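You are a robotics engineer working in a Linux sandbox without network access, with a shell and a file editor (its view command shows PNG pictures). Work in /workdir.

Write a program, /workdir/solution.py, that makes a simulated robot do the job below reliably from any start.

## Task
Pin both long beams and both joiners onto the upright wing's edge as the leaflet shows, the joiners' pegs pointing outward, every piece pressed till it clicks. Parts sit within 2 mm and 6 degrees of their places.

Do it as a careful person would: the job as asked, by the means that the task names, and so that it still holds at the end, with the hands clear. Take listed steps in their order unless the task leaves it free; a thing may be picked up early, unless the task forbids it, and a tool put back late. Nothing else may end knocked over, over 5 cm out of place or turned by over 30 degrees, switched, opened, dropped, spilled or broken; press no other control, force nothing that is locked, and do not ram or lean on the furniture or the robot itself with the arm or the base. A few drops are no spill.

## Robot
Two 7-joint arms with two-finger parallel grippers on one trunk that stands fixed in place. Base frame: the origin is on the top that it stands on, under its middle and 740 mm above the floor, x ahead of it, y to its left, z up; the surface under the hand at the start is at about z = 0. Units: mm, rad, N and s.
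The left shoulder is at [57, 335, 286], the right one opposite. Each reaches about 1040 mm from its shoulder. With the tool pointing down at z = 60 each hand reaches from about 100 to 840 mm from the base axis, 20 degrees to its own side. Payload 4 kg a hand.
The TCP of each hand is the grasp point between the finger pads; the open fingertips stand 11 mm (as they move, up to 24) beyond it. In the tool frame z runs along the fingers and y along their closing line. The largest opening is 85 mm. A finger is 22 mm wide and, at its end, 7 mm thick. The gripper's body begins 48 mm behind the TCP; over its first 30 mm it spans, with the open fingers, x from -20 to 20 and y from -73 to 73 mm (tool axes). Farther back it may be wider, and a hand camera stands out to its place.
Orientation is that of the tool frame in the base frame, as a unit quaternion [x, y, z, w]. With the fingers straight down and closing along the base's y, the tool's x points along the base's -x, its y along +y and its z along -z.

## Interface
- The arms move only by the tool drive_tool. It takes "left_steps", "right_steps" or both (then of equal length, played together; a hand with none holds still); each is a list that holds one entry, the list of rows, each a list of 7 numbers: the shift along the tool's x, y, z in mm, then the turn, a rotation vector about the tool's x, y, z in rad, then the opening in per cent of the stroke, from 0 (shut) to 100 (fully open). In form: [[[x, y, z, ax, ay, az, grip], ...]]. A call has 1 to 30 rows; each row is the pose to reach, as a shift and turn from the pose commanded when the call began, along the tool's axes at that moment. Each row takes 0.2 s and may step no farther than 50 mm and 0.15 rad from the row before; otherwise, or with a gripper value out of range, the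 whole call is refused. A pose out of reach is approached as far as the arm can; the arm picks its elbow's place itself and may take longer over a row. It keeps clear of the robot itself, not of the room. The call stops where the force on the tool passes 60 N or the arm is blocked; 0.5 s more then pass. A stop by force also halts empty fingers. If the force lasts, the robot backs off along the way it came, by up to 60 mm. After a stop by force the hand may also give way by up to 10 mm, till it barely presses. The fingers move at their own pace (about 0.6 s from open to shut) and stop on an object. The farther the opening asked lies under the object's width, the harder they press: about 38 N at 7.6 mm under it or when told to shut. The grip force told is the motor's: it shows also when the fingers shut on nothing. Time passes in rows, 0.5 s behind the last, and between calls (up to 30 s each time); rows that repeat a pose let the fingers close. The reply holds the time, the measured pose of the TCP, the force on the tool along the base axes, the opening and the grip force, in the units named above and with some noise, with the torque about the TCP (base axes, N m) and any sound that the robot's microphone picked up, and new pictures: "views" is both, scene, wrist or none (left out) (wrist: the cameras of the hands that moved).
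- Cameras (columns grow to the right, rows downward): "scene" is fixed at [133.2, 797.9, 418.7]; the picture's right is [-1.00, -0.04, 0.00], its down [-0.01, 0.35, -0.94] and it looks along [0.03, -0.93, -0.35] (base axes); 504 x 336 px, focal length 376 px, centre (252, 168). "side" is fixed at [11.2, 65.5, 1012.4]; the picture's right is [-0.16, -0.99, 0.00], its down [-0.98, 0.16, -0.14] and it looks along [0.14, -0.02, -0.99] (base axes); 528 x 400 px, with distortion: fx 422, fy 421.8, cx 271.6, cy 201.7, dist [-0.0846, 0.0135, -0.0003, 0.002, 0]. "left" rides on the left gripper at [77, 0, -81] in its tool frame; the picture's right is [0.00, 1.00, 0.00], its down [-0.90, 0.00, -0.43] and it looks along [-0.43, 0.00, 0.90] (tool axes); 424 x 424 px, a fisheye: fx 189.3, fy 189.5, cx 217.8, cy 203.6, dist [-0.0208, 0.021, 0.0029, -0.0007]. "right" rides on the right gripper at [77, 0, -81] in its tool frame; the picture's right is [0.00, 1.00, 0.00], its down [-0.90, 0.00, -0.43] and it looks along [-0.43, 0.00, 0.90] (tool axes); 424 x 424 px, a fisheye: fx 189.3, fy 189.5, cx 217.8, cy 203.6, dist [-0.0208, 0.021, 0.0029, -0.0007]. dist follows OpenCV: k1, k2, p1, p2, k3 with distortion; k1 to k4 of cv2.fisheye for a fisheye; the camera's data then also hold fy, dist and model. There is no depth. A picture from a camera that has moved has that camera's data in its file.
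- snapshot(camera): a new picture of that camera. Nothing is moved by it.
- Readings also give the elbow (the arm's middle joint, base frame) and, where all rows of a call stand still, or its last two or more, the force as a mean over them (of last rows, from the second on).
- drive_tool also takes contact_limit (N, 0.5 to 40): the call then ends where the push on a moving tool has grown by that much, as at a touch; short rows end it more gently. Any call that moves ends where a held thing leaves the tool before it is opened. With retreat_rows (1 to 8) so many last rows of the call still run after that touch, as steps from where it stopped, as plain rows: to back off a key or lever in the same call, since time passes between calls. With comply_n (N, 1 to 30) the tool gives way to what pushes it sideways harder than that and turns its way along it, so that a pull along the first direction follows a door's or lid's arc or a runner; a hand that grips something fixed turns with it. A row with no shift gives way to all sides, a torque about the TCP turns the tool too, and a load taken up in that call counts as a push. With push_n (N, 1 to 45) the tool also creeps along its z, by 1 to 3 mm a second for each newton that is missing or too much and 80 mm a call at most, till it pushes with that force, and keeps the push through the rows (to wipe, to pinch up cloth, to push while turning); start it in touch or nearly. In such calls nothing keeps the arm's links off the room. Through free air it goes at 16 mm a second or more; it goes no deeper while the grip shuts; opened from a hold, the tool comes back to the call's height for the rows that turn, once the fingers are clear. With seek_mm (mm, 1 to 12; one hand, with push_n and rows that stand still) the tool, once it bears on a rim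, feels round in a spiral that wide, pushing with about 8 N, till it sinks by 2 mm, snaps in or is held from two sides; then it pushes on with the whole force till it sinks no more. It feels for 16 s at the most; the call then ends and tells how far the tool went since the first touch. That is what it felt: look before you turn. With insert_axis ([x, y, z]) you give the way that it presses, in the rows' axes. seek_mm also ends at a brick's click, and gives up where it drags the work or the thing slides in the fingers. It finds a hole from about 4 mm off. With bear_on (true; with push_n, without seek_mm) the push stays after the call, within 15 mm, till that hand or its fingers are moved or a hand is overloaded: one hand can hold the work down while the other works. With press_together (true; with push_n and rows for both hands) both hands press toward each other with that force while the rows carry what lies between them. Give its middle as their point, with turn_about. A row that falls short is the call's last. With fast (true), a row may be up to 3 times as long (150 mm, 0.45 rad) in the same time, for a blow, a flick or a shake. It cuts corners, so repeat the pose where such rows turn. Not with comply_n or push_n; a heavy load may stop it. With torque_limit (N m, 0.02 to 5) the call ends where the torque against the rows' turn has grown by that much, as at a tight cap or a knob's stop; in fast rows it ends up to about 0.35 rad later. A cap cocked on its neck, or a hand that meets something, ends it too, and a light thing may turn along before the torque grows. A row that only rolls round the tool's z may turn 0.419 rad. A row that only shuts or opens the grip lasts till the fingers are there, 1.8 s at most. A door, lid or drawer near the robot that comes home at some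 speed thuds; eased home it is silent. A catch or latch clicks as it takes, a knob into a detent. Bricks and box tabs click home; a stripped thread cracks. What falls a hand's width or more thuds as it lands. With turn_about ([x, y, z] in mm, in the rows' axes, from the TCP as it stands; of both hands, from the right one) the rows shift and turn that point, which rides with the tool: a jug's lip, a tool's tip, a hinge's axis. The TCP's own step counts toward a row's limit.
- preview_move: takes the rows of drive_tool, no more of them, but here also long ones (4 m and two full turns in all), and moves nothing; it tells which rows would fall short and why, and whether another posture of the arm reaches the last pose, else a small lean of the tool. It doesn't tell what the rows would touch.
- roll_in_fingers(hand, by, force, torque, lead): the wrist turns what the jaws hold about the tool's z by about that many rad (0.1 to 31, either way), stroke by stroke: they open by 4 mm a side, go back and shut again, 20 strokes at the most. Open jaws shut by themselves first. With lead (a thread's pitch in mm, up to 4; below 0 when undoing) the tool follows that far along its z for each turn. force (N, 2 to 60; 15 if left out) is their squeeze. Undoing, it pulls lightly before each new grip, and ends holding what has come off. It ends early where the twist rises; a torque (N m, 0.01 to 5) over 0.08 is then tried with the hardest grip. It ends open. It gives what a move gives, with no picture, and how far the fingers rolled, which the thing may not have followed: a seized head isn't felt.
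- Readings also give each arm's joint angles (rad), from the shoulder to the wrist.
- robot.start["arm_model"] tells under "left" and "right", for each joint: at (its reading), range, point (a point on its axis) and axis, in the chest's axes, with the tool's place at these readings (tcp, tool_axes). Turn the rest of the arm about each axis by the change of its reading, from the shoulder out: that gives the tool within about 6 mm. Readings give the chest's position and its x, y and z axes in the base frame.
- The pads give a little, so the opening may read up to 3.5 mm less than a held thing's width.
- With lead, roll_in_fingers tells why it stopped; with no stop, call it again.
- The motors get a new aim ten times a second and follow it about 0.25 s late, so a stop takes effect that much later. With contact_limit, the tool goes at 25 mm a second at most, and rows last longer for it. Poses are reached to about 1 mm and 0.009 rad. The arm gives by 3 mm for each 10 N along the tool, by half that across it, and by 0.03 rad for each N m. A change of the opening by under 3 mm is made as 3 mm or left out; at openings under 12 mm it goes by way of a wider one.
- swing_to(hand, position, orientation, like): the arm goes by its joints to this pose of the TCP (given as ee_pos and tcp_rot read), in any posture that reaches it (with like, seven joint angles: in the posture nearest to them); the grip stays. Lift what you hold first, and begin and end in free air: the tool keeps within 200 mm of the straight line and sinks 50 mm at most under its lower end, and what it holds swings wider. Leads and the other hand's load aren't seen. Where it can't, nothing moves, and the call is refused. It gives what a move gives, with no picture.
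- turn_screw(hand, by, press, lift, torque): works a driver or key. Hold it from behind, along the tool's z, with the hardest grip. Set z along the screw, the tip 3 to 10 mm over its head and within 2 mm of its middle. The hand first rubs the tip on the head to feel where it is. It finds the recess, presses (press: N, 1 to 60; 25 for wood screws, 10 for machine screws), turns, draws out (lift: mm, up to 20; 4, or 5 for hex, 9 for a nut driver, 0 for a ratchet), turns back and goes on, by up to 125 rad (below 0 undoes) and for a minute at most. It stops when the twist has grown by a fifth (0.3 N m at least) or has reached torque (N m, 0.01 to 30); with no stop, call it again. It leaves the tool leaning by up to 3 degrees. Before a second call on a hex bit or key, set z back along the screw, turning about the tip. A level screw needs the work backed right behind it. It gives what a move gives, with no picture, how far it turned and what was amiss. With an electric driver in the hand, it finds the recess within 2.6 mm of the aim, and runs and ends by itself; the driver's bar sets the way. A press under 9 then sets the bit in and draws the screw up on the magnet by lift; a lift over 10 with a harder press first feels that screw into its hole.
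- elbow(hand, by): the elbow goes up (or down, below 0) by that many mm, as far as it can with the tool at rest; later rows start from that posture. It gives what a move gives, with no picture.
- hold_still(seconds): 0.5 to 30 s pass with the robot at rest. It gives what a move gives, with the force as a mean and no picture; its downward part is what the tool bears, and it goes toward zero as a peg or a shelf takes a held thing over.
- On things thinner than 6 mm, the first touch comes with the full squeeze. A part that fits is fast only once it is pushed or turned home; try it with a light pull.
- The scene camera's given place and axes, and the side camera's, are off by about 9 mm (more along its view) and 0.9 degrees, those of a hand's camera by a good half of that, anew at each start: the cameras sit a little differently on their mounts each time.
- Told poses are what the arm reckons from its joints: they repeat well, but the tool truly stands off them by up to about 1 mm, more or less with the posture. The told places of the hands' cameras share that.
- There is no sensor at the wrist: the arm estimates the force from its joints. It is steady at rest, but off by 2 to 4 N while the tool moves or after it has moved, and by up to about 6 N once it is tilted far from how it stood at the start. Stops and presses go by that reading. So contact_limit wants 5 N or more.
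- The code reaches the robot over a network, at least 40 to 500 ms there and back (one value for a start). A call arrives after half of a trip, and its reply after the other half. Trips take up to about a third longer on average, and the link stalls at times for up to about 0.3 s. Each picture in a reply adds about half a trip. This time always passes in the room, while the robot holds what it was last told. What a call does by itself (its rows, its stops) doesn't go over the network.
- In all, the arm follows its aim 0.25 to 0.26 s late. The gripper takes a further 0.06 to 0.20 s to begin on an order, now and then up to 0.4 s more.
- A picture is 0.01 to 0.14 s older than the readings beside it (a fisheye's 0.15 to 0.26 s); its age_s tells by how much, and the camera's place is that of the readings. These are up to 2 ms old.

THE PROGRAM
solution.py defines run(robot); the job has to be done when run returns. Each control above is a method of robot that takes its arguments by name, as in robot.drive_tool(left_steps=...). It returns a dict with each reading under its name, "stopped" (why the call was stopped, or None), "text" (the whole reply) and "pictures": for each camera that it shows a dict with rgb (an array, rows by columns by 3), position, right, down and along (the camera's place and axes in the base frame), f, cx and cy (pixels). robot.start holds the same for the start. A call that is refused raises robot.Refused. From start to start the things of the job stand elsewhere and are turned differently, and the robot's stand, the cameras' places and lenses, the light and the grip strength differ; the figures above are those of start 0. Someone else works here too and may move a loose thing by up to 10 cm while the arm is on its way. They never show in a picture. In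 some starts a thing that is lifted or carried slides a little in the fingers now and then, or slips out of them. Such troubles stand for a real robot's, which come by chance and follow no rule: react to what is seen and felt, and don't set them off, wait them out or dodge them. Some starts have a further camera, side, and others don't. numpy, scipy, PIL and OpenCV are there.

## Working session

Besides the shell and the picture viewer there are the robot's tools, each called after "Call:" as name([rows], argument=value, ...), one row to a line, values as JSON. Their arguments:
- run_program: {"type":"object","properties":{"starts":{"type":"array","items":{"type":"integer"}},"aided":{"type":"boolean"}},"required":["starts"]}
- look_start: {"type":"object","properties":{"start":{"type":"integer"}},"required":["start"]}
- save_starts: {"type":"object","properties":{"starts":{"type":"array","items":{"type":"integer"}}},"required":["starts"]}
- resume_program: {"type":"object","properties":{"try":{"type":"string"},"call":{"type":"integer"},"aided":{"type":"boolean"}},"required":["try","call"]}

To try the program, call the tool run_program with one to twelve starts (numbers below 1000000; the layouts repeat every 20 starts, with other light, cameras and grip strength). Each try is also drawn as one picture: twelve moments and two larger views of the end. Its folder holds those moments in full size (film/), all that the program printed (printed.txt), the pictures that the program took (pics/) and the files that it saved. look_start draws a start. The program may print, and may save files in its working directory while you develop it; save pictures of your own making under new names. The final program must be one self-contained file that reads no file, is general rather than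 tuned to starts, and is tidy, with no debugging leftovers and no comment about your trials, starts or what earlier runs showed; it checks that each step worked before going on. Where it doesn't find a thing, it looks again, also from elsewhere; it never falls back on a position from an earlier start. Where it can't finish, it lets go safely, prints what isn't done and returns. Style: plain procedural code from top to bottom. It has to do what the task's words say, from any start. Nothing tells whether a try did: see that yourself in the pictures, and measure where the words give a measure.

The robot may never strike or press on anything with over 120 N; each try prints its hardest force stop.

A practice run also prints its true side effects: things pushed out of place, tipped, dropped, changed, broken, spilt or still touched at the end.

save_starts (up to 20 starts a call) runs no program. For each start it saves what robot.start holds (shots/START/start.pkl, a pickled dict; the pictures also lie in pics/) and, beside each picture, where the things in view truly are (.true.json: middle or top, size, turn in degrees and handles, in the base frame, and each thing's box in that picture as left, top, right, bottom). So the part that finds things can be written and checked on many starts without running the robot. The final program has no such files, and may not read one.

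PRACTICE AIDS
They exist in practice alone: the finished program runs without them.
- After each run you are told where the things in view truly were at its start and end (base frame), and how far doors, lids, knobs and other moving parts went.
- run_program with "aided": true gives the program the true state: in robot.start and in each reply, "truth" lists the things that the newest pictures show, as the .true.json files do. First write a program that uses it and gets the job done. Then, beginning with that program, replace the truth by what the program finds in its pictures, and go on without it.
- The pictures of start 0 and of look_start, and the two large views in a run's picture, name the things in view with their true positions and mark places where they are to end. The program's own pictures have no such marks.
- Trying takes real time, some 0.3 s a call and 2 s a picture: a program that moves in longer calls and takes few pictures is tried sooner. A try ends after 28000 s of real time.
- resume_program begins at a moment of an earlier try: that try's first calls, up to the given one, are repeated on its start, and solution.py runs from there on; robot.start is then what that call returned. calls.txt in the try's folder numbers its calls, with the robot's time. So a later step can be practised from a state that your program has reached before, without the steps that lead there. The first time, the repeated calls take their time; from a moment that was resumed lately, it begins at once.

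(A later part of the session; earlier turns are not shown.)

```bash
cd /workdir; cat src/p2.py src/p3.py
```

```text
# ---------------------------------------------------------------- cameras

CAMERA = np.array([77., 0., -81.5])     # a hand's camera in its tool frame
PIXELS = np.dstack(np.meshgrid(np.arange(424), np.arange(424)))


def view_of(picture, mount):
    """A picture with its camera's place and axes, corrected by the mount's measured error."""
    R = np.column_stack([picture['right'], picture['down'], picture['along']])
    return dict(picture, R=R @ turn(mount[3:]), p=picture['position'] + R @ mount[:3])


def wait(seconds):
    note(S['robot'].hold_still(seconds=seconds))


def look(hand):
    """A picture from the hand's camera once the arm has settled, placed by the tool's own reading."""
    wait(1.)
    p, R = pose(hand)
    reply = S['robot'].snapshot(camera=hand)
    dbg_truth(reply)
    picture = dict(reply['pictures'][hand], position=p + R @ CAMERA, clear=clear_part(width(hand)), tool=(p, R))
    return view_of(picture, S['mount'][hand])


def seen_from(view, origin, axes):
    """The view in other axes."""
    return dict(view, p=axes.T @ (view['p'] - origin), R=axes.T @ view['R'])


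def project(view, P):
    d = (P - view['p']) @ view['R']
    r = np.hypot(d[..., 0], d[..., 1]) + 1e-9
    t = np.arctan2(r, d[..., 2])
    scale = t * np.polyval([*view['dist'][::-1], 1], t * t) / r
    return d[..., :2] * scale[..., None] * [view['f'], view['fy']] + [view['cx'], view['cy']]


def rays(view, pixels):
    u = (np.asarray(pixels, float) - [view['cx'], view['cy']]) / [view['f'], view['fy']]
    r = np.linalg.norm(u, axis=-1, keepdims=True) + 1e-9
    table = np.linspace(0, 1.5, 600)
    t = np.interp(r, table * np.polyval([*view['dist'][::-1], 1], table * table), table)
    return np.concatenate([u / r * np.sin(t), np.cos(t)], -1) @ view['R'].T


def on_level(view, pixels, z):
    d = rays(view, pixels)
    return view['p'] + d * (z - view['p'][2]) / np.minimum(d[..., 2:], -1e-3)


def clear_part(opening):
    """The pixels of a hand camera that show neither the lens's rim nor the own fingers."""
    col, row = PIXELS[..., 0], PIXELS[..., 1]
    return (np.hypot(col - 212, row - 212) < 198) & (row < 222 + np.maximum(0, np.abs(col - 214) - 60 - opening) * 0.5)


def resample(view, P, image=None):
    q = project(view, P).astype(np.float32)
    return cv2.remap(view['rgb'] if image is None else image, q[..., 0], q[..., 1], cv2.INTER_CUBIC if image is None else cv2.INTER_LINEAR)


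def track(first, other, corners):
    """Where the corners of the first view lie in the other one; NaN where they are lost."""
    rough = lambda pixels: first['p'] + 300 * rays(first, pixels)
    grey = lambda rgb: cv2.cvtColor(rgb, cv2.COLOR_RGB2GRAY).astype(np.float32)
    flat = lambda g: np.clip(128 + 150 * (g - cv2.GaussianBlur(g, (0, 0), 6)) / (cv2.GaussianBlur(g, (0, 0), 6) + 30), 0, 255).astype(np.uint8)
    a, b = flat(grey(first['rgb'])), flat(grey(resample(other, rough(PIXELS))))
    options = dict(winSize=(11, 11), maxLevel=2, criteria=(3, 40, 0.005))
    there, found, _ = cv2.calcOpticalFlowPyrLK(a, b, corners, None, **options)
    back, refound, _ = cv2.calcOpticalFlowPyrLK(b, a, there, None, **options)
    pixels = project(other, rough(there))
    col, row = np.clip(np.round(pixels), 0, 423).astype(int).T
    good = (found & refound).ravel().astype(bool) & (np.linalg.norm(back - corners, axis=1) < 0.2) & clear_part(85)[row, col]
    for i in np.flatnonzero(good):
        patches = [cv2.getRectSubPix(image, (11, 11), tuple(map(float, at[i]))) for image, at in ((a, corners), (b, there))]
        good[i] = cv2.matchTemplate(*patches, cv2.TM_CCOEFF_NORMED)[0, 0] > 0.9
    pixels[~good] = np.nan
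    return pixels


def fit_mount(pictures):
    """Bundle adjustment: the shift and turn of the camera on its mount that make these pictures agree."""
    views = [view_of(picture, np.zeros(6)) for picture in pictures]
    pixels, owner = [], []
    for i, first in enumerate(views):
        grey = cv2.cvtColor(first['rgb'], cv2.COLOR_RGB2GRAY)
        corners = cv2.goodFeaturesToTrack(grey, 200, 0.005, 6, mask=clear_part(85).astype(np.uint8), blockSize=5)[:, 0]
        pixels.append([np.nan * corners if other is first else track(first, other, corners) for other in views])
        owner.append(np.c_[np.full(len(corners), i), rays(first, corners) @ first['R']])
    pixels, owner = np.concatenate(pixels, 1), np.concatenate(owner)
    seen, anchor, ray = ~np.isnan(pixels[..., 0]), owner[:, 0].astype(int), owner[:, 1:]
    pixels = np.nan_to_num(pixels)

    def misses(mount, nearness):
        fitted = [view_of(picture, mount) for picture in pictures]
        p, R = (np.array([view[key] for view in fitted])[anchor] for key in 'pR')
        points = p + np.einsum('nij,nj->ni', R, ray) * 300 / nearness[:, None]
        return np.array([project(view, points) for view in fitted]) - pixels

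    mount, nearness = np.zeros(6), np.ones(len(ray))
    size = np.array([5, 5, 5, .008, .008, .008])
    for scale in np.geomspace(10, 0.3, 25):
        miss = misses(mount, nearness)
        w = seen / (1 + (miss ** 2).sum(2) / scale ** 2) ** 2
        J = np.stack([(misses(mount + d, nearness) - miss) * 1e3 for d in np.diag(size * 1e-3)], -1)
        K = (misses(mount, nearness + 1e-4) - miss) * 1e4
        KK = np.einsum('vn,vnk,vnk->n', w, K, K) + 0.1
        KJ, Km = np.einsum('vn,vnk,vnki->ni', w, K, J), np.einsum('vn,vnk,vnk->n', w, K, miss)
        A = np.einsum('vn,vnki,vnkj->ij', w, J, J) - (KJ / KK[:, None]).T @ KJ + np.eye(6)
        b = np.einsum('vn,vnki,vnk->i', w, J, miss) - KJ.T @ (Km / KK) + mount / size
        step = -np.linalg.solve(A, b)
        mount, nearness = mount + step * size, np.clip(nearness - (Km + KJ @ step) / KK, 0.03, 6)
    return mount


def calibrate(hand):
    """Measures how the hand's camera sits on its mount. Gives the views taken on the way."""
    sign = 1 if hand == 'left' else -1
    pictures = []
    for side, pitch, roll, offset in ((-90, 0, 0, (20, -25, 0)), (-90, 20, 15, (-15, 10, 15)), (-40, 25, -15, (25, 20, 10)),
                                      (0, 0, 0, (0, 0, -10)), (0, -15, 20, (-25, -30, 0)), (40, 25, 10, (20, 35, 15)),
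                                      (90, 20, -15, (-20, 15, 10)), (90, 0, 0, (25, -20, 0))):
        R = facing(sign * (side - 60), pitch, sign * roll)
        travel(hand, (np.array([245., -50, 260]) + offset) * [1, sign, 1] - R @ CAMERA, R, 85)
        pictures.append(look(hand))
    S['mount'][hand] = fit_mount(pictures)
    views = [view_of(picture, S['mount'][hand]) for picture in pictures]
    S['eye'][hand] = seen_from(views[-1], *views[-1]['tool'])['p']
    return views


# ---------------------------------------------------------------- finding things of known shape

WING_TOP = 102.
PITCH = 8.                  # from hole to hole, and the height of a beam or joiner
WING_HOLES = [*range(0, 7), *range(11, 18)]


def darkness(rgb):
    return -np.log(rgb.mean(-1) + 25)


def blueness(rgb):
    return np.log((rgb[..., 2] + 20) / (rgb[..., 0] + 20))


def coolness(rgb):
    return -np.log(rgb[..., 0] + 25)


def paleness(rgb):
    return 0.4 * np.log(rgb.min(-1) + 25)


def redness(rgb):
    return (rgb[..., 0] - rgb[..., 1]) / (rgb[..., 1].mean() + 30)


def greenness(rgb):
    return np.log((rgb[..., 1] + 20) / (rgb[..., 0] + 20))


def level_picture(views, centre, half, res):
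    """The mean of the views as seen from above on the level of `centre`, the points shown, and which are seen."""
    x, y = (np.arange(-round(h / res), round(h / res) + 1) * res for h in half)
    P = centre + np.stack(np.broadcast_arrays(x[:, None], y[None], 0.), -1)
    seen = np.array([resample(view, P, view['clear'].astype(np.float32)) > 0.99 for view in views])
    total = sum(resample(view, P) * s[..., None].astype(np.float32) for view, s in zip(views, seen))
    return (total / np.maximum(seen.sum(0), 1)[..., None]).astype(np.float32), P, seen.any(0)


def match(views, shade, pattern, size, centre, reach, yaws, res):
    """Where, within `reach` of `centre` and on its level, the pattern fits best: its origin, its yaw and the correlation.

    pattern(a, b) gives the expected shade and its weight at a mm along and b mm across; `size` bounds a and b."""
    half = np.max([np.abs([heading(yaw)[:2], heading(yaw + 90)[:2]]).T @ size for yaw in yaws], 0)
    half, reach = np.ceil(half / res) * res, np.ceil(np.ones(2) * reach / res) * res
    rgb, P, seen = level_picture(views, centre, half + reach, res)
    image, seen = shade(rgb), seen.astype(np.float32)
    image = ((image - image.mean()) * seen).astype(np.float32)
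    x, y = (np.arange(-round(h / res), round(h / res) + 1) * res for h in half)
    best = centre, yaws[0], -1.
    for yaw in yaws:
        c, s = heading(yaw)[:2]
        value, weight = (np.float32(m) for m in pattern(x[:, None] * c + y * s, y * c - x[:, None] * s))
        value = cv2.GaussianBlur(value, (0, 0), max(0.7, 0.4 / res))
        value -= (value * weight).sum() / weight.sum()
        summed = lambda picture, power: cv2.matchTemplate(picture, weight * value ** power, cv2.TM_CCORR)
        count, mean = summed(seen, 0) + 1e-3, summed(image, 0)
        spread = np.maximum(summed(image ** 2, 0) - mean ** 2 / count, 0) + count * 0.03 ** 2
        score = (summed(image, 1) - mean * summed(seen, 1) / count) / np.sqrt(spread * (weight * value ** 2).sum())
        i, j = np.unravel_index(score.argmax(), score.shape)
        if score[i, j] > best[2]:
            best = centre + [i * res - reach[0], j * res - reach[1], 0], yaw, score[i, j]
    return best


def about(yaw, spread, step):
    return yaw + np.arange(-spread, spread + step / 2, step)


def hole_row(holes, middle, mirrored=()):
    """The pattern of a row of holes with small triangles between them, about hole number `middle`."""
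    def pattern(a, b):
        k = a / PITCH + middle
        near, gap = np.round(k), np.floor(k)
        r = np.hypot((k - near) * PITCH, b)
        side = np.where((gap % 2 == 0) != np.isin(gap, mirrored), b, -b)
        triangle = (side < 3.1) & (np.abs(k - gap - 0.5) * PITCH < (side - 1) * 0.65)
        triangle &= np.isin(gap, holes) & np.isin(gap + 1, holes)
        return 0.5 * (r < 2.4) + 0.25 * (r < 3.1) + triangle, np.isin(near, holes) & (np.abs(b) < 3.5)
    return pattern


def beam_top(a, b):
    beyond = np.hypot(np.maximum(np.abs(a) - 56, 0), b) > 3.7
    return np.where(beyond, 0.4, hole_row(range(15), 7)(a, b)[0]), (np.abs(a) < 72) & (np.abs(b) < 3.5)


def joiner_top(a, b):
    r = np.hypot(a, b)
    return (r > 2.3) & ((r < 3.8) | (a > 0) & (a < 12) & (np.abs(b) < 2.4)), (a > -6) & (a < 14.5) & (np.abs(b) < 6)


def joiner_side(a, b):
    return (np.abs(a) < 3.7) & (np.abs(b) < 4) | (a > 0) & (a < 12) & (np.abs(b) < 2.4), joiner_top(a, b)[1]


def bar(length, breadth, margin):
    return lambda a, b: (np.hypot(np.maximum(np.abs(a) - (length - breadth) / 2, 0), b) < breadth / 2,
                         (np.abs(a) < length / 2 + margin) & (np.abs(b) < breadth / 2 + margin))


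def leaflet_foot(a, b):
    return (np.abs(a) < 210) & (b > 0), (np.abs(a) < 250) & (np.abs(b) < 20)


def tray_outline(a, b):
    beyond = np.maximum(np.abs(a) - 95, np.abs(b) - 75)
    return beyond < 0, np.abs(beyond) < 7


def rack_holes(a, b):
    holes = [(-51, -24), (-17, -24), (17, -24), (51, -24), (-25, 24), (25, 24)]
    return np.min([np.hypot(a - x, b - y) for x, y in holes], 0) < 2.5, (np.abs(np.abs(b) - 24) < 4.5) & (np.abs(a) < 60)


# ---------------------------------------------------------------- what stands on the table

def rim(length, breadth, thickness):
    """The blocks of a tray's rim, from its inner face outward."""
    t = thickness / 2
    return [block for s in (1, -1) for block in ((0, s * (breadth - 3 + t), length - 3 + 2 * t, t, 9), (s * (length - 3 + t), 0, t, breadth, 9))]


BLOCKS = {      # each block: its middle along and across the thing, half its length and breadth, its top
    'wing': [(4, 0, 116, 38, 8), (4, 0, 111.5, 23, 38), (4, 0, 92, 5, 119)],
    'pin tray': [(0, 0, 85, 60, 5), *rim(85, 60, 3), (0, 24, 62, 5, 19), (0, -24, 62, 5, 19)],
    'beam tray': [(0, 0, 95, 75, 4.5), *rim(95, 75, 3), (36, 22, 3, 36, 12), (-36, 22, 3, 36, 12), (35, -40, 7, 3, 12), (-35, -40, 7, 3, 12)]}
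TRAYS = {       # the shade that shows each, its pattern, the size and the level of that
    'pin tray': (darkness, rack_holes, (61, 29), 19.), 'beam tray': (greenness, tray_outline, (102, 82), 9.)}
WALL = 670.                 # the hands stay on this side of it, in x
COLUMNS = [(57, 335, 62), (57, -335, 62), (0, 0, 50)]       # the robot's own: x, y, radius


def local(place, P):
    """Points in the axes of a thing that stands at this place: along and across."""
    origin, yaw = place
    return (P - origin) @ heading(yaw), (P - origin) @ heading(yaw + 90)


def blocks(P, loose=True):
    """For each block of the things found so far: how far these points lie beside it, and its top."""
    for place, parts in [(S['place'][name], BLOCKS[name]) for name in BLOCKS if name in S['place']] + S['loose'] * loose:
        a, b = local(place, P)
        for a0, b0, length, breadth, top in parts:
            yield np.maximum(np.abs(a - a0) - length, np.abs(b - b0) - breadth), top


def clearance(P, loose=True):
    """How far each point is, sideways, from the nearest thing that rises above it."""
    z = P[..., 2]
    a, b = local(S['place']['leaflet'], P)
    gap = np.where(z < 0, -99, np.where(z < 280, np.maximum(np.abs(a) - 218, 0.46 * np.maximum(z, 6) - 0.87 * b - 4), 999))
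    gap = np.minimum(gap, WALL - P[..., 0])
    for x, y, radius in COLUMNS:
        gap = np.minimum(gap, np.hypot(P[..., 0] - x, P[..., 1] - y) - radius)
    for beside, top in blocks(P, loose):
        gap = np.where(z < top, np.minimum(gap, beside), gap)
    return gap


def ground(P):
    """The height of what lies under these points."""
    return np.max([top * (beside < 0) for beside, top in blocks(P, False)], 0)


def fence(P):
    """For a point within a tray, blocks that keep the fingers from reaching over its rim."""
    return [(S['place'][name], rim(*BLOCKS[name][0][2:4], 50)) for name in TRAYS
            if name in S['place'] and (np.abs(local(S['place'][name], P)) < np.array(BLOCKS[name][0][2:4]) - 3).all()]


def grain(P):
    """The yaw of the thing nearest to this point."""
    return min(S['place'].values(), key=lambda place: np.linalg.norm(place[0] - P))[1]


def in_sight(eye, P):
    """Whether nothing stands between the eye and each of these points."""
    return clearance(P[..., None, :] + np.geomspace(0.02, 1, 40)[:, None] * (eye - P)[..., None, :]).min(-1) > -0.5


def uncovered(view):
    """The view without the parts where the wing, the leaflet or the robot hide the table."""
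    free = in_sight(view['p'], on_level(view, PIXELS[2::4, 2::4], 40.)).astype(np.uint8)
    return dict(view, clear=view['clear'] & (cv2.resize(cv2.erode(free, None), (424, 424)) > 0))


# ---------------------------------------------------------------- moving among them

def finger_points(opening, shut):
    """Points around the ends of the fingers and the way that they sweep as they close to `shut`."""
    points = []
    for up, thickness in ((0, 7), (3.5, 9.2), (7, 11.5), (14, 12.5), (32, 13)):
        across = np.linspace(shut / 2, opening / 2 + thickness, 9 if up < 14 else 5)
        rim = [(x, y) for x in np.linspace(-11, 11, 9) for y in across[[0, -1]]] + [(x, y) for x in (-11, 11) for y in across[1:-1]]
        points += [(x, side * y, TIP - up) for x, y in rim for side in (1, -1)]
    return np.array(points)


def body_points(opening):
    """Points around the gripper's links, its body, the wrist and what stands out from that."""
    points = [(x, y, z) for z, half, share in ((-18, 28, 0.5), (-34, 40, 0.4), (-48, 51, 0.3), (-60, 62, 0.15), (-75, 58, 0.15))
              for x in (-19, 0, 19) for y in np.linspace(-1, 1, 11) * (half + share * opening)]
    for z, radius in ((-75, 40), (-105, 40), (-140, 42), (-180, 45), (-230, 50), (-290, 58), (-340, 58)):
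        points += [radius * heading(a) + UP * z for a in range(0, 360, 20)]
    points += [CAMERA + (x, y, z) for x in (-20, 0, 20) for y in (-18, 0, 18) for z in (-25, 18)]
    points += [(x, y * half, z) for x, half, z in ((-56, 19, -78), (-56, 19, -118), (90, 45, -130)) for y in (-1, 0, 1)]
    return np.array(points, float)


def is_free(points, p, R, margin):
    return clearance(p + points @ R.T - UP * margin).min() > margin


def hand_points(hand, opening=None):
    """The outline of a hand with what it holds."""
    opening = max(width(hand), opening or 0)
    return np.r_[finger_points(opening, 0)[::3], body_points(opening), S['load'][hand] if holds(hand) else NO_LOAD]


def go(hand, p, R, opening=None, detours=2):
    """Up, across and down to a pose, as high as the things in between make it needful. Tells whether it arrived."""
    level_elbow(hand)
    (p0, R0), points = S['aim'][hand], hand_points(hand, opening)
    for height in (0, 65, 110, 152, 190, 260, 350):
        a, b = (np.r_[at[:2], max(at[2], height)] for at in (p0, p))
        least, poses = way(hand, a, R0, b, R, [(p, R)])
        if all(is_free(points, at, axes, 5) for at, axes in [(a, R0)] + poses):
            break
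    else:                   # turns the hand where there is more room, and comes in from there
        vias = sorted(p + 60 * UP + [90 * heading(a) for a in range(0, 360, 30)], key=lambda via: -clearance(via + points @ R.T).min())
        return bool(detours) and is_free(points, p, R, 5) and go(hand, vias[0], R, opening, detours - 1) and go(hand, p, R, opening, 0)
    if detours and least < 0.02 and posture(hand, p, R) is not None:
        dbg('reseat', round(least, 2), joints(hand).round(1), posture(hand, p, R).round(1), holds(hand))
        return reseat(hand, p, R, points) and go(hand, p, R, opening, 0)
    if a[2] > p0[2] and not move(hand, a):
        return False
    return travel(hand, b, R, opening, poses) and (b[2] == p[2] or travel(hand, p, R))


def reseat(hand, p, R, points):
    """Swings toward a pose to which the straight way would end at a joint's stop or with the elbow down."""
    p0, R0 = S['aim'][hand]
    for height in (90, 150, 210):
        a, b = (np.r_[at[:2], max(at[2], height)] for at in (p0, p))
        start, goal = inverse(hand, a, R0, joints(hand)), posture(hand, b, R)
        if start is not None and goal is not None and np.abs(goal - start)[:3].max() < 1.6:
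            if all(is_free(points, *forward(hand, q)[:2], 25) for q in np.linspace(start, goal, 24)):
                dbg('low swing', height)
                if move(hand, a) and swing(hand, goal, 0):
                    return True
                break
    rise(hand)
    return swing(hand, np.r_[READY[:6], posture(hand, p, R)[6]])


def rise(hand):
    """Takes the hand upright to where it is clear of everything on the table."""
    (p, R), hub = S['aim'][hand], forward(hand, READY)[0]
    move(hand, np.r_[p[:2], max(p[2], 120)])
    for place in (p, (p + hub) / 2, hub):
        if go(hand, np.r_[place[:2], 360], facing(azimuth(R[:, 0])), detours=0):
            break


def look_at(hand, target, offset, pitch=0., side=None, opening=None):
    """A view of the target from `offset` (toward the camera's side, aside, up), with the hand turned as there is room."""
    side = azimuth(S['aim'][hand][1][:, 0]) if side is None else side
    points, tries = hand_points(hand, opening), 0
    for higher in (0, 30, 70):
        for turned in side + np.array(sorted(range(-165, 181, 15), key=abs)):
            R = facing(turned, pitch)
            eye = target + offset[0] * heading(turned) + offset[1] * heading(turned + 90) + (offset[2] + higher) * UP
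            p = eye - R @ S['eye'][hand]
            if tries < 4 and is_free(points, p, R, 6) and posture(hand, p, R) is not None:
                tries += 1
                if go(hand, p, R, opening):
                    return look(hand)
    return None


def overviews(hand, first, opening=None):
    """Views from above: at the places given first, then all over the table, the nearest first."""
    rest = [np.array([x, y, 0.]) for x, reach in ((150, 170), (330, 340)) for y in range(-reach, reach + 1, 170)]
    rest += [np.array([260., y, 0]) for y in (-420, 420)]
    for place in first + sorted(rest, key=lambda place: np.linalg.norm(place - first[0])):
        view = look_at(hand, place * [1, 1, 0], (0, 0, 230), side=azimuth(place - S['arm'][hand]['point'][1]), opening=opening)
        if view is not None:
            yield view


def step_aside(hand):
    """Takes the hand out of the other one's way."""
    if np.abs(joints(hand) - PARK).max() > 0.3:
        rise(hand)
        if not swing(hand, PARK):
            raise Trouble('the %s arm cannot get out of the way' % hand)


def call(hand):
    """Makes this the hand that works over the table."""
    step_aside(HANDS[hand == 'left'])
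    if np.abs(joints(hand) - PARK).max() < 0.3 and not swing(hand, READY + [0, 0, 0, 0, 0, 0, 1.5 if hand == 'left' else -1.5]):
        raise Trouble('the %s arm cannot get to the work' % hand)
```

```bash
cd /workdir; cat src/p4.py; cat src/p6.py
```

```text
# ---------------------------------------------------------------- seeing pins

LENGTH = {'long': 24., 'short': 16., 'joiner': 16., 'beam': 119.}
THICKNESS = {'long': 4.8, 'short': 4.8, 'joiner': 7.6}
STANDS_OUT = {'long': 11., 'short': 6.}      # of the right hand's fingers
RADIUS = 2.4
STANCES = ((5., False), (12., False), (12., True), (22., False), (22., True), (41., False))    # its height; on end or not


def pin_shade(view, distance):
    """Two pictures in one: how much each pixel stands out from the ground as a pin would, and how blue it is.

    Whatever is dark over more than a pin's breadth, or its length, counts as ground."""
    rgb = view['rgb'].astype(np.float32)
    wide, long = int(5.5 * view['f'] / distance) + 1, int(17 * view['f'] / distance) + 1
    probes = [cv2.getStructuringElement(cv2.MORPH_ELLIPSE, (2 * wide + 1, 2 * wide + 1))]
    for angle in np.arange(0, 180, 11.25):
        probes.append(np.zeros((2 * long + 1, 2 * long + 1), np.uint8))
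        probes[-1][tuple(long + np.round(np.outer(heading(angle)[:2], np.arange(-long, long + 1))).astype(int))] = 1
    red = cv2.GaussianBlur(view['rgb'][..., 0], (0, 0), 0.8)
    around = np.min([cv2.morphologyEx(red, cv2.MORPH_CLOSE, probe) for probe in probes], 0) + np.float32(5)
    blue = blueness(rgb)
    return np.dstack([np.maximum(1 - (rgb[..., 0] + 5) / around, np.minimum(1.5 * blue - 0.3, 0.75)), blue])


def spot_pins(view):
    """What may be pins lying within sight: for each its contrast, its kind and its rough place."""
    shade = pin_shade(view, view['p'][2])
    P = on_level(view, PIXELS, 5.)
    area = np.abs(np.cross(np.gradient(P, axis=0), np.gradient(P, axis=1))[..., 2])
    sight = view['clear'] & (np.linalg.norm(P - view['p'], axis=-1) < 1.45 * view['p'][2])
    spots = []
    for kind, coloured in (('long', shade[..., 1] > 0.4), ('short', shade[..., 1] <= 0.25)):
        count, labels = cv2.connectedComponents(((shade[..., 0] > 0.42) & coloured & sight).astype(np.uint8))
        for label in range(1, count):
            blob = labels == label
            if 25 < area[blob].sum() < 400:
                middle = P[blob].mean(0)
                if in_sight(view['p'], on_level(view, PIXELS[blob].mean(0), 42.)):
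                    spots.append((np.percentile(shade[blob][:, 0], 75), kind, middle))
    return spots


def correlation(a, b):
    return np.mean((a - a.mean()) * (b - b.mean())) / (a.std() * b.std() + 1e-6)


def beside_axis(view, d, middle, axis):
    """For rays d from the camera: how far they pass beside the axis, where along it, and the cosine between them."""
    normal = np.cross(d, axis)
    sine2 = (normal ** 2).sum(-1)
    offset = view['p'] - middle
    return normal @ offset / np.sqrt(sine2), (offset @ axis - (d @ offset) * (d @ axis)) / sine2, d @ axis


def fit_cylinder(views, shades, length, middle, axis, firmness):
    """Fits the outline of a pin, starting from this middle and axis, which weigh as much as `firmness` says.

    Gives the middle, the axis and the correlation with the pictures."""
    patches = []
    for view, shade in zip(views, shades):
        d = rays(view, PIXELS)
        across, along, _ = beside_axis(view, d, middle, axis)
        inside = (np.abs(across) < 6) & (np.abs(along) < length / 2 + 4) & view['clear']
        inside[inside] = in_sight(view['p'], on_level(view, PIXELS[inside], max(middle[2] + 1, 6)))
        patches.append((view, d[inside], shade[inside]))
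    if sum(len(d) for _, d, _ in patches) < 100 * len(views):
        return middle, axis, 0.

    def drawn(x):
        outlines = []
        for view, d, _ in patches:
            across, along, cosine = beside_axis(view, d, middle + x[:3], unit(axis + x[3:] / 10))
            end = (length / 2 - np.abs(along)) * np.sqrt(np.maximum(1 - cosine ** 2, 0)) + np.abs(cosine) * np.sqrt(np.maximum(RADIUS ** 2 - across ** 2, 0))
            outlines.append(expit((RADIUS - np.abs(across)) / 0.35) * expit(end / 0.35))
        return np.concatenate(outlines)

    seen = np.concatenate([shade for _, _, shade in patches])
    x = least_squares(lambda x: np.r_[drawn(x) - seen, x * firmness], np.zeros(6), loss='soft_l1', f_scale=0.25).x
    return middle + x[:3], unit(axis + x[3:] / 10), correlation(drawn(x), seen)


def pin_cover(shade, kind):
    """How much of each pixel a pin of this kind covers."""
    near_blue = cv2.dilate(shade[..., 1], cv2.getStructuringElement(cv2.MORPH_CROSS, (3, 3)))
    colour = np.minimum(shade[..., 1] + 0.2, 2 * near_blue - 0.4) if kind == 'long' else 0.7 - shade[..., 1]
    return np.clip((shade[..., 0] - 0.1) / 0.65, 0, 1) * np.clip(colour / 0.4, 0, 1)


def fit_pin(views, kind, near, stances=STANCES):
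    """The pin of this kind that lies or stands near that place: its middle, its axis and how well it fits."""
    covers = [pin_cover(pin_shade(view, np.linalg.norm(view['p'] - near)), kind) for view in views]
    marked = [dict(view, rgb=np.dstack([cover] * 3)) for view, cover in zip(views, covers)]
    best = near, UP, 0.
    for z, stands in stances:
        pattern = bar(4.8 if stands else LENGTH[kind], 4.8, 3)
        middle, yaw, _ = match(marked, lambda m: m[..., 0], pattern, (15, 6), np.r_[near[:2], z], 6 + 0.6 * z, np.arange(0, 180, 10), 0.5)
        axis = UP if stands else heading(yaw)
        for _ in range(2):
            middle, axis, score = fit_cylinder(views, covers, LENGTH[kind], middle, axis, 0.02)
        if score > best[2] + 0.03:
            best = middle, axis, score
        if score > 0.9:
            break
    return best


def collar_side(view, middle, axis):
    """By how many mm the long pin's outline bulges more on the side that the axis points to than on the other."""
    cover = np.clip(blueness(view['rgb'].astype(np.float32)) / 0.5, 0, 1)
    for _ in range(2):
        middle, axis, score = fit_cylinder([view], [cover], 24., middle, axis, 0.5)
    along, across = np.arange(-80, 81) * 0.1, np.arange(91) * 0.05
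    outline = 0.
    for outward in np.array([[1], [-1]]) * unit(np.cross(axis, view['p'] - middle)):
        red = resample(view, middle + along[:, None, None] * axis + across[:, None] * outward, np.log(view['rgb'][..., 0] + np.float32(40)))
        slope = np.maximum(np.gradient(cv2.GaussianBlur(red, (0, 0), 1.5), axis=1), 0)
        edge = 36 + np.median(slope, 0)[36:66].argmax()
        band = slope[:, edge - 10:edge + 22] ** 2 + 1e-9
        outline = outline + band @ across[:32] / band.sum(1)
    bell = lambda at, size: np.exp(-0.5 * ((along - at) / size) ** 2) / size / np.sqrt(2 * np.pi) / 10
    bulge = lambda at: max(outline @ (bell(at + d, 0.4) - bell(at + d, 1.3)) for d in (-0.6, -0.3, 0, 0.3, 0.6))
    return np.clip(bulge(4) - bulge(-4), -0.25, 0.25) * (score > 0.8)


# ---------------------------------------------------------------- passing a pin from hand to hand

def meeting_poses():
    """The right hand's pose, the left hand's axes, and its places at the right fingertips and before the right camera."""
    R = frame([-0.35, 0.707, -0.61], np.array([0.35, 0.707, 0.61]))
    Q = frame(-R[:, 0], -R[:, 1])
    for z in (75, 110, 150, 200, 280):
        for x, y in ((260, 220), (240, 260), (240, 180), (230, 300)):
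            p = np.array([x, y, z]) - R @ [11, 0, 21.3]
            meet, show = p + R @ [11 + TIP, 0, 21.3], p + R @ (S['eye']['right'] + [TIP, 0, 75])
            if all(is_free(hand_points(hand, 20), at, axes, 12) and posture(hand, at, axes) is not None
                   for hand, axes, at in (('right', R, p), ('left', Q, meet), ('left', Q, show))):
                return p, R, Q, meet, show
    raise Trouble('there is no room to pass a pin')


def pass_pin():
    """Gives the pin from the right hand to the left one, which feels its way up to the right fingers."""
    p, R, Q, meet, show = meeting_poses()
    if not (go('right', p, R) and swing('left', posture('left', show + 160 * UP, Q)) and travel('left', show, Q, 14)
            and travel('left', meet - 25 * Q[:, 2], Q) and travel('left', meet - 14 * Q[:, 2], Q)):
        raise Trouble('the hands cannot get together')
    wait(0.5)
    move('left', meet + 8 * Q[:, 2], Q, step=2, rest=0, contact_limit=5)
    dbg('meet', ((pose('left')[0] - meet) @ Q).round(1))
    shift('left', -0.6 * Q[:, 2])
    set_fingers('left', 0)
    dbg('both', width('left'), width('right'))
    set_fingers('right' if 4 < width('left') < 7 else 'left', 14)
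    move('left', meet - 25 * Q[:, 2], Q, step=8)
    if not (travel('left', show, Q) and holds('left')):
        raise Trouble('the left hand does not get the pin')


def finger_end(a, b):
    beyond = np.hypot(np.maximum(a + 5, 0), np.maximum(np.abs(b) - 6, 0)) - 5
    return beyond < 0, (a > -14) & (np.abs(beyond) < 2.6) & (np.abs(b) > 4.5)


def pin_end(a, b):
    return (a < 0) & (np.abs(b) < RADIUS), (a > -8) & (a < 4) & (np.abs(b) < 6)


def pin_in_hand(kind):
    """Sees with the right camera how the left hand holds the pin: its tip and axis in the tool's axes."""
    views = []
    for aside in (-6, 12):
        shift('left', aside * S['aim']['left'][1][:, 0])
        view = look('right')
        p, R = pose('left')
        views.append(seen_from(view, p, R[:, [2, 0, 1]] * [1, -1, -1]))
    finger, _, fit = match(views, coolness, finger_end, (14, 14), np.array([TIP, 0, 6]), (1.5, 3), [0.], 0.1)
    tip, yaw, score = match(views, coolness, pin_end, (8, 6), finger * [1, 1, 0] + [LENGTH[kind] - 7, 0, 0], 10, about(0, 30, 3), 0.2)
    tip, yaw, score = match(views, coolness, pin_end, (8, 6), tip, 1, about(yaw, 3, 0.5), 0.1)
    dbg('in hand', (finger - [TIP, 0, 0]).round(1)[:2], round(fit, 2), (tip - finger).round(1)[:2], yaw, round(score, 2), width('left'))
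    out, aside = (tip - finger)[:2]
    if not (holds('left') and score > 0.7 and out > 8.3 and abs(yaw) < 15):
        raise Trouble('the pin sits badly in the left hand')
    return np.array([-aside, 0, TIP + out]), np.array([-heading(yaw)[1], 0, heading(yaw)[0]])
```

```bash
cd /workdir; cat src/p5.py
```

```text
# ---------------------------------------------------------------- looking over the table

def find_wing(views):
    """Finds the leaflet and the wing, the latter roughly in these views and then closely."""
    foot, yaw, _ = match(views, blueness, leaflet_foot, (250, 20), np.array([430, 0, 6.]), (130, 260), about(-90, 45, 1.5), 3.)
    S['place']['leaflet'] = match(views, blueness, leaflet_foot, (250, 20), foot, 8, about(yaw, 2.5, 0.25), 1.)[:2]
    for attempt in range(3):
        middle, yaw, _ = match(views, blueness, bar(183, 9, 10), (102, 15), np.array([240, 0, WING_TOP]), (150, 250), about(-90, 45, 2), 1.5)
        S['place']['wing'] = middle - 4 * heading(yaw), yaw
        close = [look_at('left', middle + along * heading(yaw), (0, 0, 115), side=yaw) for along in (-48, 40)]
        close = [view for view in close if view]
        if close:
            middle, yaw, score = match(close, darkness, hole_row(WING_HOLES, 8.5, range(7)), (73, 4), S['place']['wing'][0], (8, 12), about(yaw, 3, 0.25), 0.25)
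            dbg('wing', middle, yaw, score)
            if score > 0.5:
                S['place']['wing'] = middle, yaw
                return
        del S['place']['wing']
        views = [view for view, _ in zip(overviews('left', [np.array([250., 100 * attempt - 50, 0])]), range(4))]
    raise Trouble('the wing is not to be found')


def find_tray(name, views, reach=130):
    """Finds a tray in these views, near its last place or else within reach of the first camera."""
    shade, pattern, size, level = TRAYS[name]
    score = 0.
    if name in S['place']:
        middle, yaw = S['place'][name]
        middle, yaw, score = match(views, shade, pattern, size, middle, 8, about(yaw, 4, 0.5), 0.5)
    if score < 0.7:
        yaws = about(S['place']['wing'][1], 180 if name == 'pin tray' else 60, 3)
        middle, yaw, score = match(views, shade, pattern, size, np.r_[views[0]['p'][:2], level], reach, yaws, size[1] / 29)
    if score > 0.6:
        S['place'][name] = match(views, shade, pattern, size, middle, 3, about(yaw, 2, 0.2), size[1] / 145)[:2]
    dbg(name, S['place'].get(name), round(score, 2), truth(name, 0))


def check_tray(hand, near):
    """Looks again where the tray beside this point stands, since a finger may have shifted it."""
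    for name in TRAYS:
        if name in S['place'] and np.linalg.norm(S['place'][name][0] - near) < 150:
            find_tray(name, [look_at(hand, S['place'][name][0], (0, 0, 160), opening=12) or look(hand)])


def footprint(kind, middle, axis):
    """Points under a pin, just above what it lies on."""
    return np.r_[middle[:2], ground(middle) + 1] + np.linspace(-0.5, 0.5, 13)[:, None] * LENGTH[kind] * axis * [1, 1, 0]


def is_pin(kind, middle, axis, score, least):
    """Whether the fit is good enough, and a pin could rest like that: on the things found so far, not in them."""
    lowest = middle[2] - abs(axis[2]) * LENGTH[kind] / 2 - RADIUS * np.hypot(*axis[:2])
    return (score > least + 0.13 * abs(axis[2]) and clearance(middle + 5 * UP, loose=False) > -1.5
            and -4.5 < lowest < ground(footprint(kind, middle, axis)).max() + 7)


def neighbours(views, middle):
    """The other pins near the one at `middle`: for each its kind, its middle and its axis."""
    found, known = [], [middle]
    for _, kind, place in [spot for view in views for spot in spot_pins(view)]:
        if np.linalg.norm(place - middle) < 50 and all(np.linalg.norm((place - other)[:2]) > 4.5 for other in known):
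            at, axis, score = fit_pin(views, kind, place, STANCES[:1])
            if is_pin(kind, at, axis, score, 0.62) and all(np.linalg.norm(at - other) > 4.5 for other in [middle] + [pin[1] for pin in found]):
                found.append((kind, at, axis))
            known.append(place)
    dbg('others', [(kind, at.round()) for kind, at, _ in found], [t[1] for t in truth('pin', -9) if 4 < np.linalg.norm(t[1] - middle) < 50])
    return sorted(found, key=lambda pin: np.linalg.norm(pin[1] - middle))


def measure_pin(hand, kind, near):
    """Looks closely at a pin from three sides. Gives its middle, its axis and its neighbours, or None if there is no such pin."""
    near, S['loose'] = near * [1, 1, 0] + 5 * UP, []
    for attempt in range(2):
        views = [look_at(hand, near, offset, opening=12) for offset in ((-20, -28, 132), (36, 0, 132), (-20, 28, 132))]
        views = [view for view in views if view]
        if len(views) < 2:
            return None
        middle, axis, score = fit_pin(views, kind, near)
        dbg('pin', kind, middle.round(1), axis.round(2), round(score, 2), [t[1:] for t in truth('pin', -9) if np.linalg.norm(t[1] - middle) < 6])
        if is_pin(kind, middle, axis, score, 0.78 if S['attempt'] < 2 else 0.72):
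            break
        again = [place for _, sort, place in spot_pins(views[-1]) if sort == kind and 3 < np.linalg.norm(place - near) < 110]
        if attempt or not again:
            return None
        near = min(again, key=lambda place: np.linalg.norm(place - near))
    floor = ground(middle)
    gap = clearance(footprint(kind, middle, axis)).min()
    if abs(axis[2]) < (0.45 if gap > 3 else 0.3 if gap > -0.7 else 0.13) and abs(middle[2] - floor - 2.8) < 2.5:
        middle, axis = np.r_[middle[:2], floor + 2.8], unit(axis * [1, 1, 0])
    others = neighbours(views, middle)
    S['loose'] = fence(middle) + [((at, azimuth(along)), [(0, 0, LENGTH[sort] / 2, 2.6, at[2] + 3)]) for sort, at, along in others]
    return middle, axis, others


def toward_long_end(hand, middle, axis):
    """The axis of a long pin, pointing from the collar to the farther end."""
    evidence = 0.
    for count, side in enumerate(azimuth(axis) + np.array([90, 70, -90, -70, 40])):
        view = look_at(hand, middle, (29, 0, 44), -45, side if count != 1 else azimuth(S['aim'][hand][1][:, 0]) + 20)
        if view:
            evidence += collar_side(view, middle, axis)
            dbg('collar', round(evidence, 3), np.linalg.norm(view['p'] - middle).round())
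        if count and abs(evidence) > 0.3:
            break
    return -axis if evidence > 0 else axis


# ---------------------------------------------------------------- gripping pins

def spread_of(kind, slant):
    """How broad a piece is between the fingers, where `slant` is the cosine between it and their closing line."""
    return LENGTH[kind] * slant + THICKNESS[kind] * np.sqrt(max(0, 1 - slant ** 2))


def risks(kind, middle, axis, R, places, opening):
    """For a grip at each of these places: how likely it is to meet something or to miss the pin."""
    length, slant = LENGTH[kind], abs(axis @ R[:, 1])
    spread = spread_of(kind, slant)
    landing, closing = (clearance(places[:, None] + finger_points(opening, shut) @ R.T - 0.3 * UP).reshape(len(places), -1, 2).min(1)
                        for shut in (opening, spread * (slant > 0.93)))
    gap = (closing - np.clip(landing - closing, 0, 1.2)).min(1)       # a finger that closes toward a wall needs more room
    pin = (middle + np.array([-1, 0, 1])[:, None] * axis * (length / 2 if slant > 0.2 else length / 2 - 7.2) - places[:, None]) @ R
    cover = np.minimum(11 - np.abs(pin[..., 0]), 2 * (TIP - 0.6 - pin[..., 2])).min(1)
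    play = (opening - spread) / 2 - np.abs(pin[:, 1, 1])
    return np.exp(-np.clip([gap - 9 * (gap < -0.2), play, cover], -9, 9) / 0.6)


def end_grips(kind, middle, axes):
    """Upright grips that take in the collar and leave one end standing out for the other hand."""
    for axis in axes:
        R = facing(azimuth(axis))
        p = (middle - axis * (11 + STANDS_OUT[kind] - LENGTH[kind] / 2)) * [1, 1, 0] + (ground(middle) + TIP + 0.4) * UP
        places = p + np.array([0, 0.7, -0.7, 1.4, -1.4])[:, None] * R[:, 1]
        risk = risks(kind, middle, axis, R, places, 12.)[:2].sum(0) + 9 * (abs(axis[2]) > 0.1)
        yield risk.min(), places[risk.argmin()], R, 12.


def any_grips(kind, middle, axis, pitch):
    """The best grips for each heading of the hand at this pitch, across the pin, on its ends or aslant."""
    sides = [*(azimuth(axis) + np.arange(0, 180, 10)), grain(middle), grain(middle) + 90]
    for side in sides + [side + 180 for side in sides]:
        R = facing(side, pitch)
        slant = abs(axis @ R[:, 1])
        spread = spread_of(kind, slant)
        corner = R @ [-11 * np.sign(pitch), 0, TIP]
        reach = np.arange(-18, 18.5, 1.) if pitch == 0 else np.arange(-16, 16.5, 2.)
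        places = np.array([middle * [1, 1, 0] + (floor + 0.4) * UP - corner + x * heading(side) + y * R[:, 1]
                           for floor in (0, 5, 8.5, 19, 38) if 1 < middle[2] - floor < 9 + 8 * abs(axis[2]) for x in reach for y in (0, 1, -1)])
        for opening in (spread + 6.5, spread + 3.5) if len(places) else ():
            risk = risks(kind, middle, axis, R, places, opening).sum(0)
            awkward = 0.1 * slant + 1.2 * slant ** 2 * (1 - slant ** 2) + abs(pitch) / 400
            yield risk.min() + awkward, places[risk.argmin()], R, opening


def can_take(hand, p, R, opening):
    return is_free(body_points(opening), p, R, 6) and all(posture(hand, p + UP * z, R) is not None for z in (0, 50))


def usable(hand, grips, worst, failed):
    """Those of the grips that the arm can take, the safest first. Grips like the failed ones count as risky."""
    grips = [(risk + sum(np.exp(20 * (abs(R[:, 1] @ Q[:, 1]) - 1)) for Q in failed), p, R, opening) for risk, p, R, opening in grips]
    for risk, p, R, opening in sorted(grips, key=lambda grip: grip[0]):
        if risk < worst and can_take(hand, p, R, opening):
            dbg('grip risk %.2f side %.0f pitch %.0f open %.0f' % (risk, azimuth(R[:, 0]), np.degrees(np.arcsin(R[2, 0])), opening), p.round(1))
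            yield p, R, opening


def loose_grips(hand, kind, middle, axis, failed, allowed):
    grips = []
    for pitches, worst in (((0,), 0.2), ((20, -20), 0.35), ((40, -40), allowed)):
        grips += [grip for pitch in pitches for grip in any_grips(kind, middle, axis, pitch)]
        yield from usable(hand, grips, worst, failed)


def approach(hand, grips):
    """Goes to just above the first of these grips that it can get to, and gives that one."""
    for p, R, opening in islice(grips, 5):
        if go(hand, p + 28 * UP, R, opening) and travel(hand, p + 16 * UP, R):
            return p, R
    return None


def lower(hand, depth, step=1.5, limit=6):
    """Lowers the tool by this much or until it touches. Tells whether it touched."""
    return not shift(hand, -depth * UP, step=step, rest=0, contact_limit=limit)


def feel_down(hand, p, R):
    """From 16 mm above p, feels for the surface under it and stays just clear of that. Tells whether the way was free."""
    wait(0.5)
    touched = lower(hand, 12, 4) or lower(hand, 9)
    height = pose(hand)[0][2]
    dbg('touch', touched, (pose(hand)[0] - p).round(1))
    if height > p[2] + 1.3:
        return False
    move(hand, np.r_[p[:2], max(height + 0.4, p[2] - 2)], R)
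    return True


def grip_at(hand, kind, p, R):
    """Shuts the fingers just above the surface under a grip, and lifts if they hold a pin alone."""
    if feel_down(hand, p, R):
        if clearance(p + finger_points(width(hand), 0) @ R.T, loose=False).min() < -0.2:
            set_fingers(hand, LENGTH[kind] - 3.5)       # a grip on the ends, past a wall that must not be pinched
            if width(hand) > LENGTH[kind] - 1.8:
                set_fingers(hand, 0)
        else:
            set_fingers(hand, 0)
        if holds(hand) and not (3.8 < width(hand) < THICKNESS[kind] + 2.4 or 10.6 < width(hand) < LENGTH[kind] + 1.5):
            dbg('odd width', width(hand))
            set_fingers(hand, width(hand) + 3)
    S['loose'] = []
    move(hand, p + 32 * UP, R, step=8)
    retake_aim(hand)
    dbg('width', width(hand))
    return holds(hand)


def sweeps(kind, middle, axis, stances):
    """Ways to push a cornered pin with the shut fingertips to where the fingers have room.

    Each stance tells how the hand is turned from the way of the push, and its pitch."""
    under, fingers, yaw = footprint(kind, middle, axis), finger_points(0, 0), grain(middle)
    spans = np.array([np.outer(np.arange(-12, 13, 6), heading(yaw + turned)) for turned in (0, 90)])
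    ahead, heights = np.arange(2, 31, 2.), np.arange(0.4, 4.5, 0.5)
    for side in yaw + np.arange(0, 360, 15):
        d, across = heading(side), heading(side + 90)
        track = under[6] + ahead[:, None] * d
        blocked = np.logical_or.accumulate(clearance(track) < min(4, clearance(under[6]) - 0.3))
        cramped = 13 - np.minimum(clearance(track[:, None, None] + spans).min(2).max(1), 13)
        outcome = cramped / 5 + ahead / 100 + 99 * (blocked | (ahead < 10))
        for R in [facing(side + turned, pitch) for turned, pitch in stances if outcome.min() < 5]:
            points = fingers @ R.T
            nose = points[points[:, 2] < points[:, 2].min() + 2.5] @ np.column_stack([d, across, UP])
            tip = nose[:, 0].max() * d + nose[:, 1].mean() * across + nose[:, 2].min() * UP
            for aside in (0, -3, 3, -6, 6):
                faced = np.abs((under - middle) @ across - aside) < np.ptp(nose[:, 1]) / 2 + 1
                edge = under[6] - UP + (((under - middle) @ d).min(where=faced, initial=0) - THICKNESS[kind] / 2 - 1.6) * d + aside * across
                starts = edge - tip + heights[:, None] * UP
                landing = np.exp(-np.maximum(clearance(starts[:, None] + points - 0.3 * UP).min(1), -9) / 0.6) + (heights / 3.5) ** 2
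                p = starts[landing.argmin()]
                if landing.min() < 5 and faced.any():
                    passing = np.minimum.accumulate(clearance(p + ahead[:, None, None] * d + points - 0.3 * UP, loose=False).min(1))
                    risk = landing.min() + np.exp(-np.maximum(passing, -9) / 0.6) + outcome + abs(aside) / 30 + abs(R[2, 0]) / 3
                    yield risk.min(), p, R, ahead[risk.argmin()] * d


def sweep(hand, kind, middle, axis, tried):
    """Pushes a cornered pin out, if possible not the way tried before. Gives the push."""
    plain, leaning = [(0, 0), (180, 0), (0, -20), (180, 20)], [(turned, 35) for turned in range(0, 360, 30)]
    for stances in plain, leaning:
        plans = [(risk + sum(np.exp(8 * (unit(push) @ unit(other) - 1)) for other in tried), p, R, push)
                 for risk, p, R, push in sweeps(kind, middle, axis, stances)]
        for risk, p, R, push in sorted(plans, key=lambda plan: plan[0]):
            if risk < 5 and can_take(hand, p, R, 0) and can_take(hand, p + push, R, 0) and approach(hand, [(p, R, 0.)]):
                dbg('sweep %.2f side %.0f pitch %.0f' % (risk, azimuth(R[:, 0]), np.degrees(np.arcsin(R[2, 0]))), p.round(1), push.round(1))
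                if feel_down(hand, p, R):
                    shift(hand, push, step=1.5, contact_limit=6)
                shift(hand, 30 * UP, step=6)
                retake_aim(hand)
                return push
    return None


def lay_down(hand, taker, pitch=0., roll=0., above=1.2):
    """Lays what the hand holds on a bare part of the table, where and as the taking hand can grip it. Gives that place."""
    here, side = pose(hand)[0], azimuth(pose(hand)[1][:, 0])
    spots = np.array([(x, y, 1.) for x in range(120, 480, 15) for y in range(-420, 421, 15)])
    shoulder = S['arm'][taker]['point'][1]
    size = np.abs(S['load'][hand][:, 0]).max(initial=0) / 2
    merit = np.minimum(np.minimum(clearance(spots), clearance(spots + 85 * UP) - 55), 50 + size)
    merit -= 0.07 * np.linalg.norm(spots - here, axis=1) + 99 * (np.abs(np.linalg.norm((spots - shoulder)[:, :2], axis=1) - 510) > 125)
    for place in S['seen']:
        merit -= 2 * np.maximum(0, 50 + size - np.linalg.norm(spots - place, axis=1))
    for spot in spots[np.argsort(-merit)[:300:3]]:
        for turned in side + np.array(sorted(range(-160, 181, 20), key=abs)):
            R = facing(turned, pitch, roll)
            p = np.r_[(spot - R @ [0, 0, TIP])[:2], -(hand_points(hand) @ R[2]).min()]
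            crosswise = abs(np.sin(np.radians(turned + 90 * (width(hand) > 10) - azimuth(spot - shoulder))))
            if (crosswise > 0.5 and is_free(hand_points(hand, 20), p + 12 * UP, R, 6) and posture(hand, p, R) is not None
                    and go(hand, p + 40 * UP, R)):
                wait(0.5)
                if not lower(hand, 20, 5):
                    lower(hand, 27)
                move(hand, np.r_[p[:2], pose(hand)[0][2] + above])
                set_fingers(hand, width(hand) + 6)
                move(hand, p + 50 * UP, step=8)
                retake_aim(hand)
                S['seen'].append(spot)
                dbg('laid', spot)
                return spot
    raise Trouble('there is no room to lay a part down')


def lay_flat(hand, taker, axis, R):
    """Lays down a small piece that had this axis when the hand took it with the axes R. Gives its new place."""
    along = R.T @ axis
    pitch = np.degrees(np.arctan(along[2] / along[0]) if abs(axis[2]) > 0.2 and abs(along[1]) < 0.5 else np.arcsin(R[2, 0]))
    return lay_down(hand, taker, np.clip(pitch, -40, 40))


def clear_away(hand, kind, near):
    """Moves a pin that is in the way to the bare table, if it is easily gripped."""
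    pin = measure_pin(hand, kind, near)
    grip = pin and approach(hand, loose_grips(hand, kind, *pin[:2], [], 0.8))
    if grip and grip_at(hand, kind, *grip):
        lay_flat(hand, 'right', pin[1], grip[1])


def take_pin(hand, kind, near):
    """Takes the pin lying there by the end that is to go in, first moving it to where the right hand can do that."""
    failed, pushes, cleared, boldness = [], [], [], 0
    for attempt in range(14):
        pin = measure_pin(hand, kind, near)
        if pin is None:
            break
        near, axis, others = pin
        others = [(sort, at) for sort, at, _ in others if all(np.linalg.norm(at - place) > 5 for place in cleared)]
        axes = [axis, -axis] if hand == 'right' else []
        if kind == 'long' and any(usable(hand, end_grips(kind, near, axes), 0.3, failed)):
            axes = [toward_long_end(hand, near, axis)]
        final = approach(hand, usable(hand, end_grips(kind, near, axes), 0.3, failed))
        grip = final or approach(hand, loose_grips(hand, kind, near, axis, failed, 0.5 if others else 1.5 + boldness))
        if grip and grip_at(hand, kind, *grip):
            if final and (kind == 'short' or width(hand) > 5.4):
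                return True
            near, failed = lay_flat(hand, 'right', axis, grip[1]), []
            if hand == 'left':
                raise Trouble('a pin keeps lying out of reach of the right hand')
            continue
        if grip:
            failed.append(grip[1])
        elif others:
            cleared.append(others[0][1])
            clear_away(hand, *others[0])
        elif (push := sweep(hand, kind, near, axis, pushes)) is not None:
            near, pushes, boldness = near + 0.7 * push, pushes + [push], boldness + 0.6
        elif boldness < 30:
            boldness = 30
        else:
            break
        S['loose'] = []
        check_tray(hand, near)
    S['loose'] = []
    return False


def fetch_pin(kind):
    """Looks for a pin of this kind until the right hand has one. The left hand helps where the right one finds none."""
    wing = S['place']['wing']
    middle = S['place']['pin tray'][0] if 'pin tray' in S['place'] else wing[0] - 240 * heading(wing[1])
    for hand in ('right', 'left') if S['attempt'] else ('right',):
        call(hand)
        tried = []
        for view in overviews(hand, [middle + offset for offset in ([0, 0, 0], [70, -50, 0], [-50, -50, 0], [20, 70, 0])], 12):
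            if np.linalg.norm((view['p'] - middle)[:2]) < 5 or 'pin tray' not in S['place']:
                find_tray('pin tray', [view])
            spots = sorted(spot_pins(view), key=lambda spot: -spot[0])
            S['seen'] = [place for place in S['seen'] if np.linalg.norm((place - view['p'])[:2]) > 120] + [place for _, _, place in spots]
            for contrast, sort, place in spots:
                if sort == kind and contrast > 0.52 - 0.06 * (S['attempt'] % 2) and all(np.linalg.norm(place - other) > 8 for other in tried):
                    tried.append(place)
                    if take_pin(hand, kind, place):
                        return
                    break
    raise Trouble('no %s pin is to be found' % kind)
```

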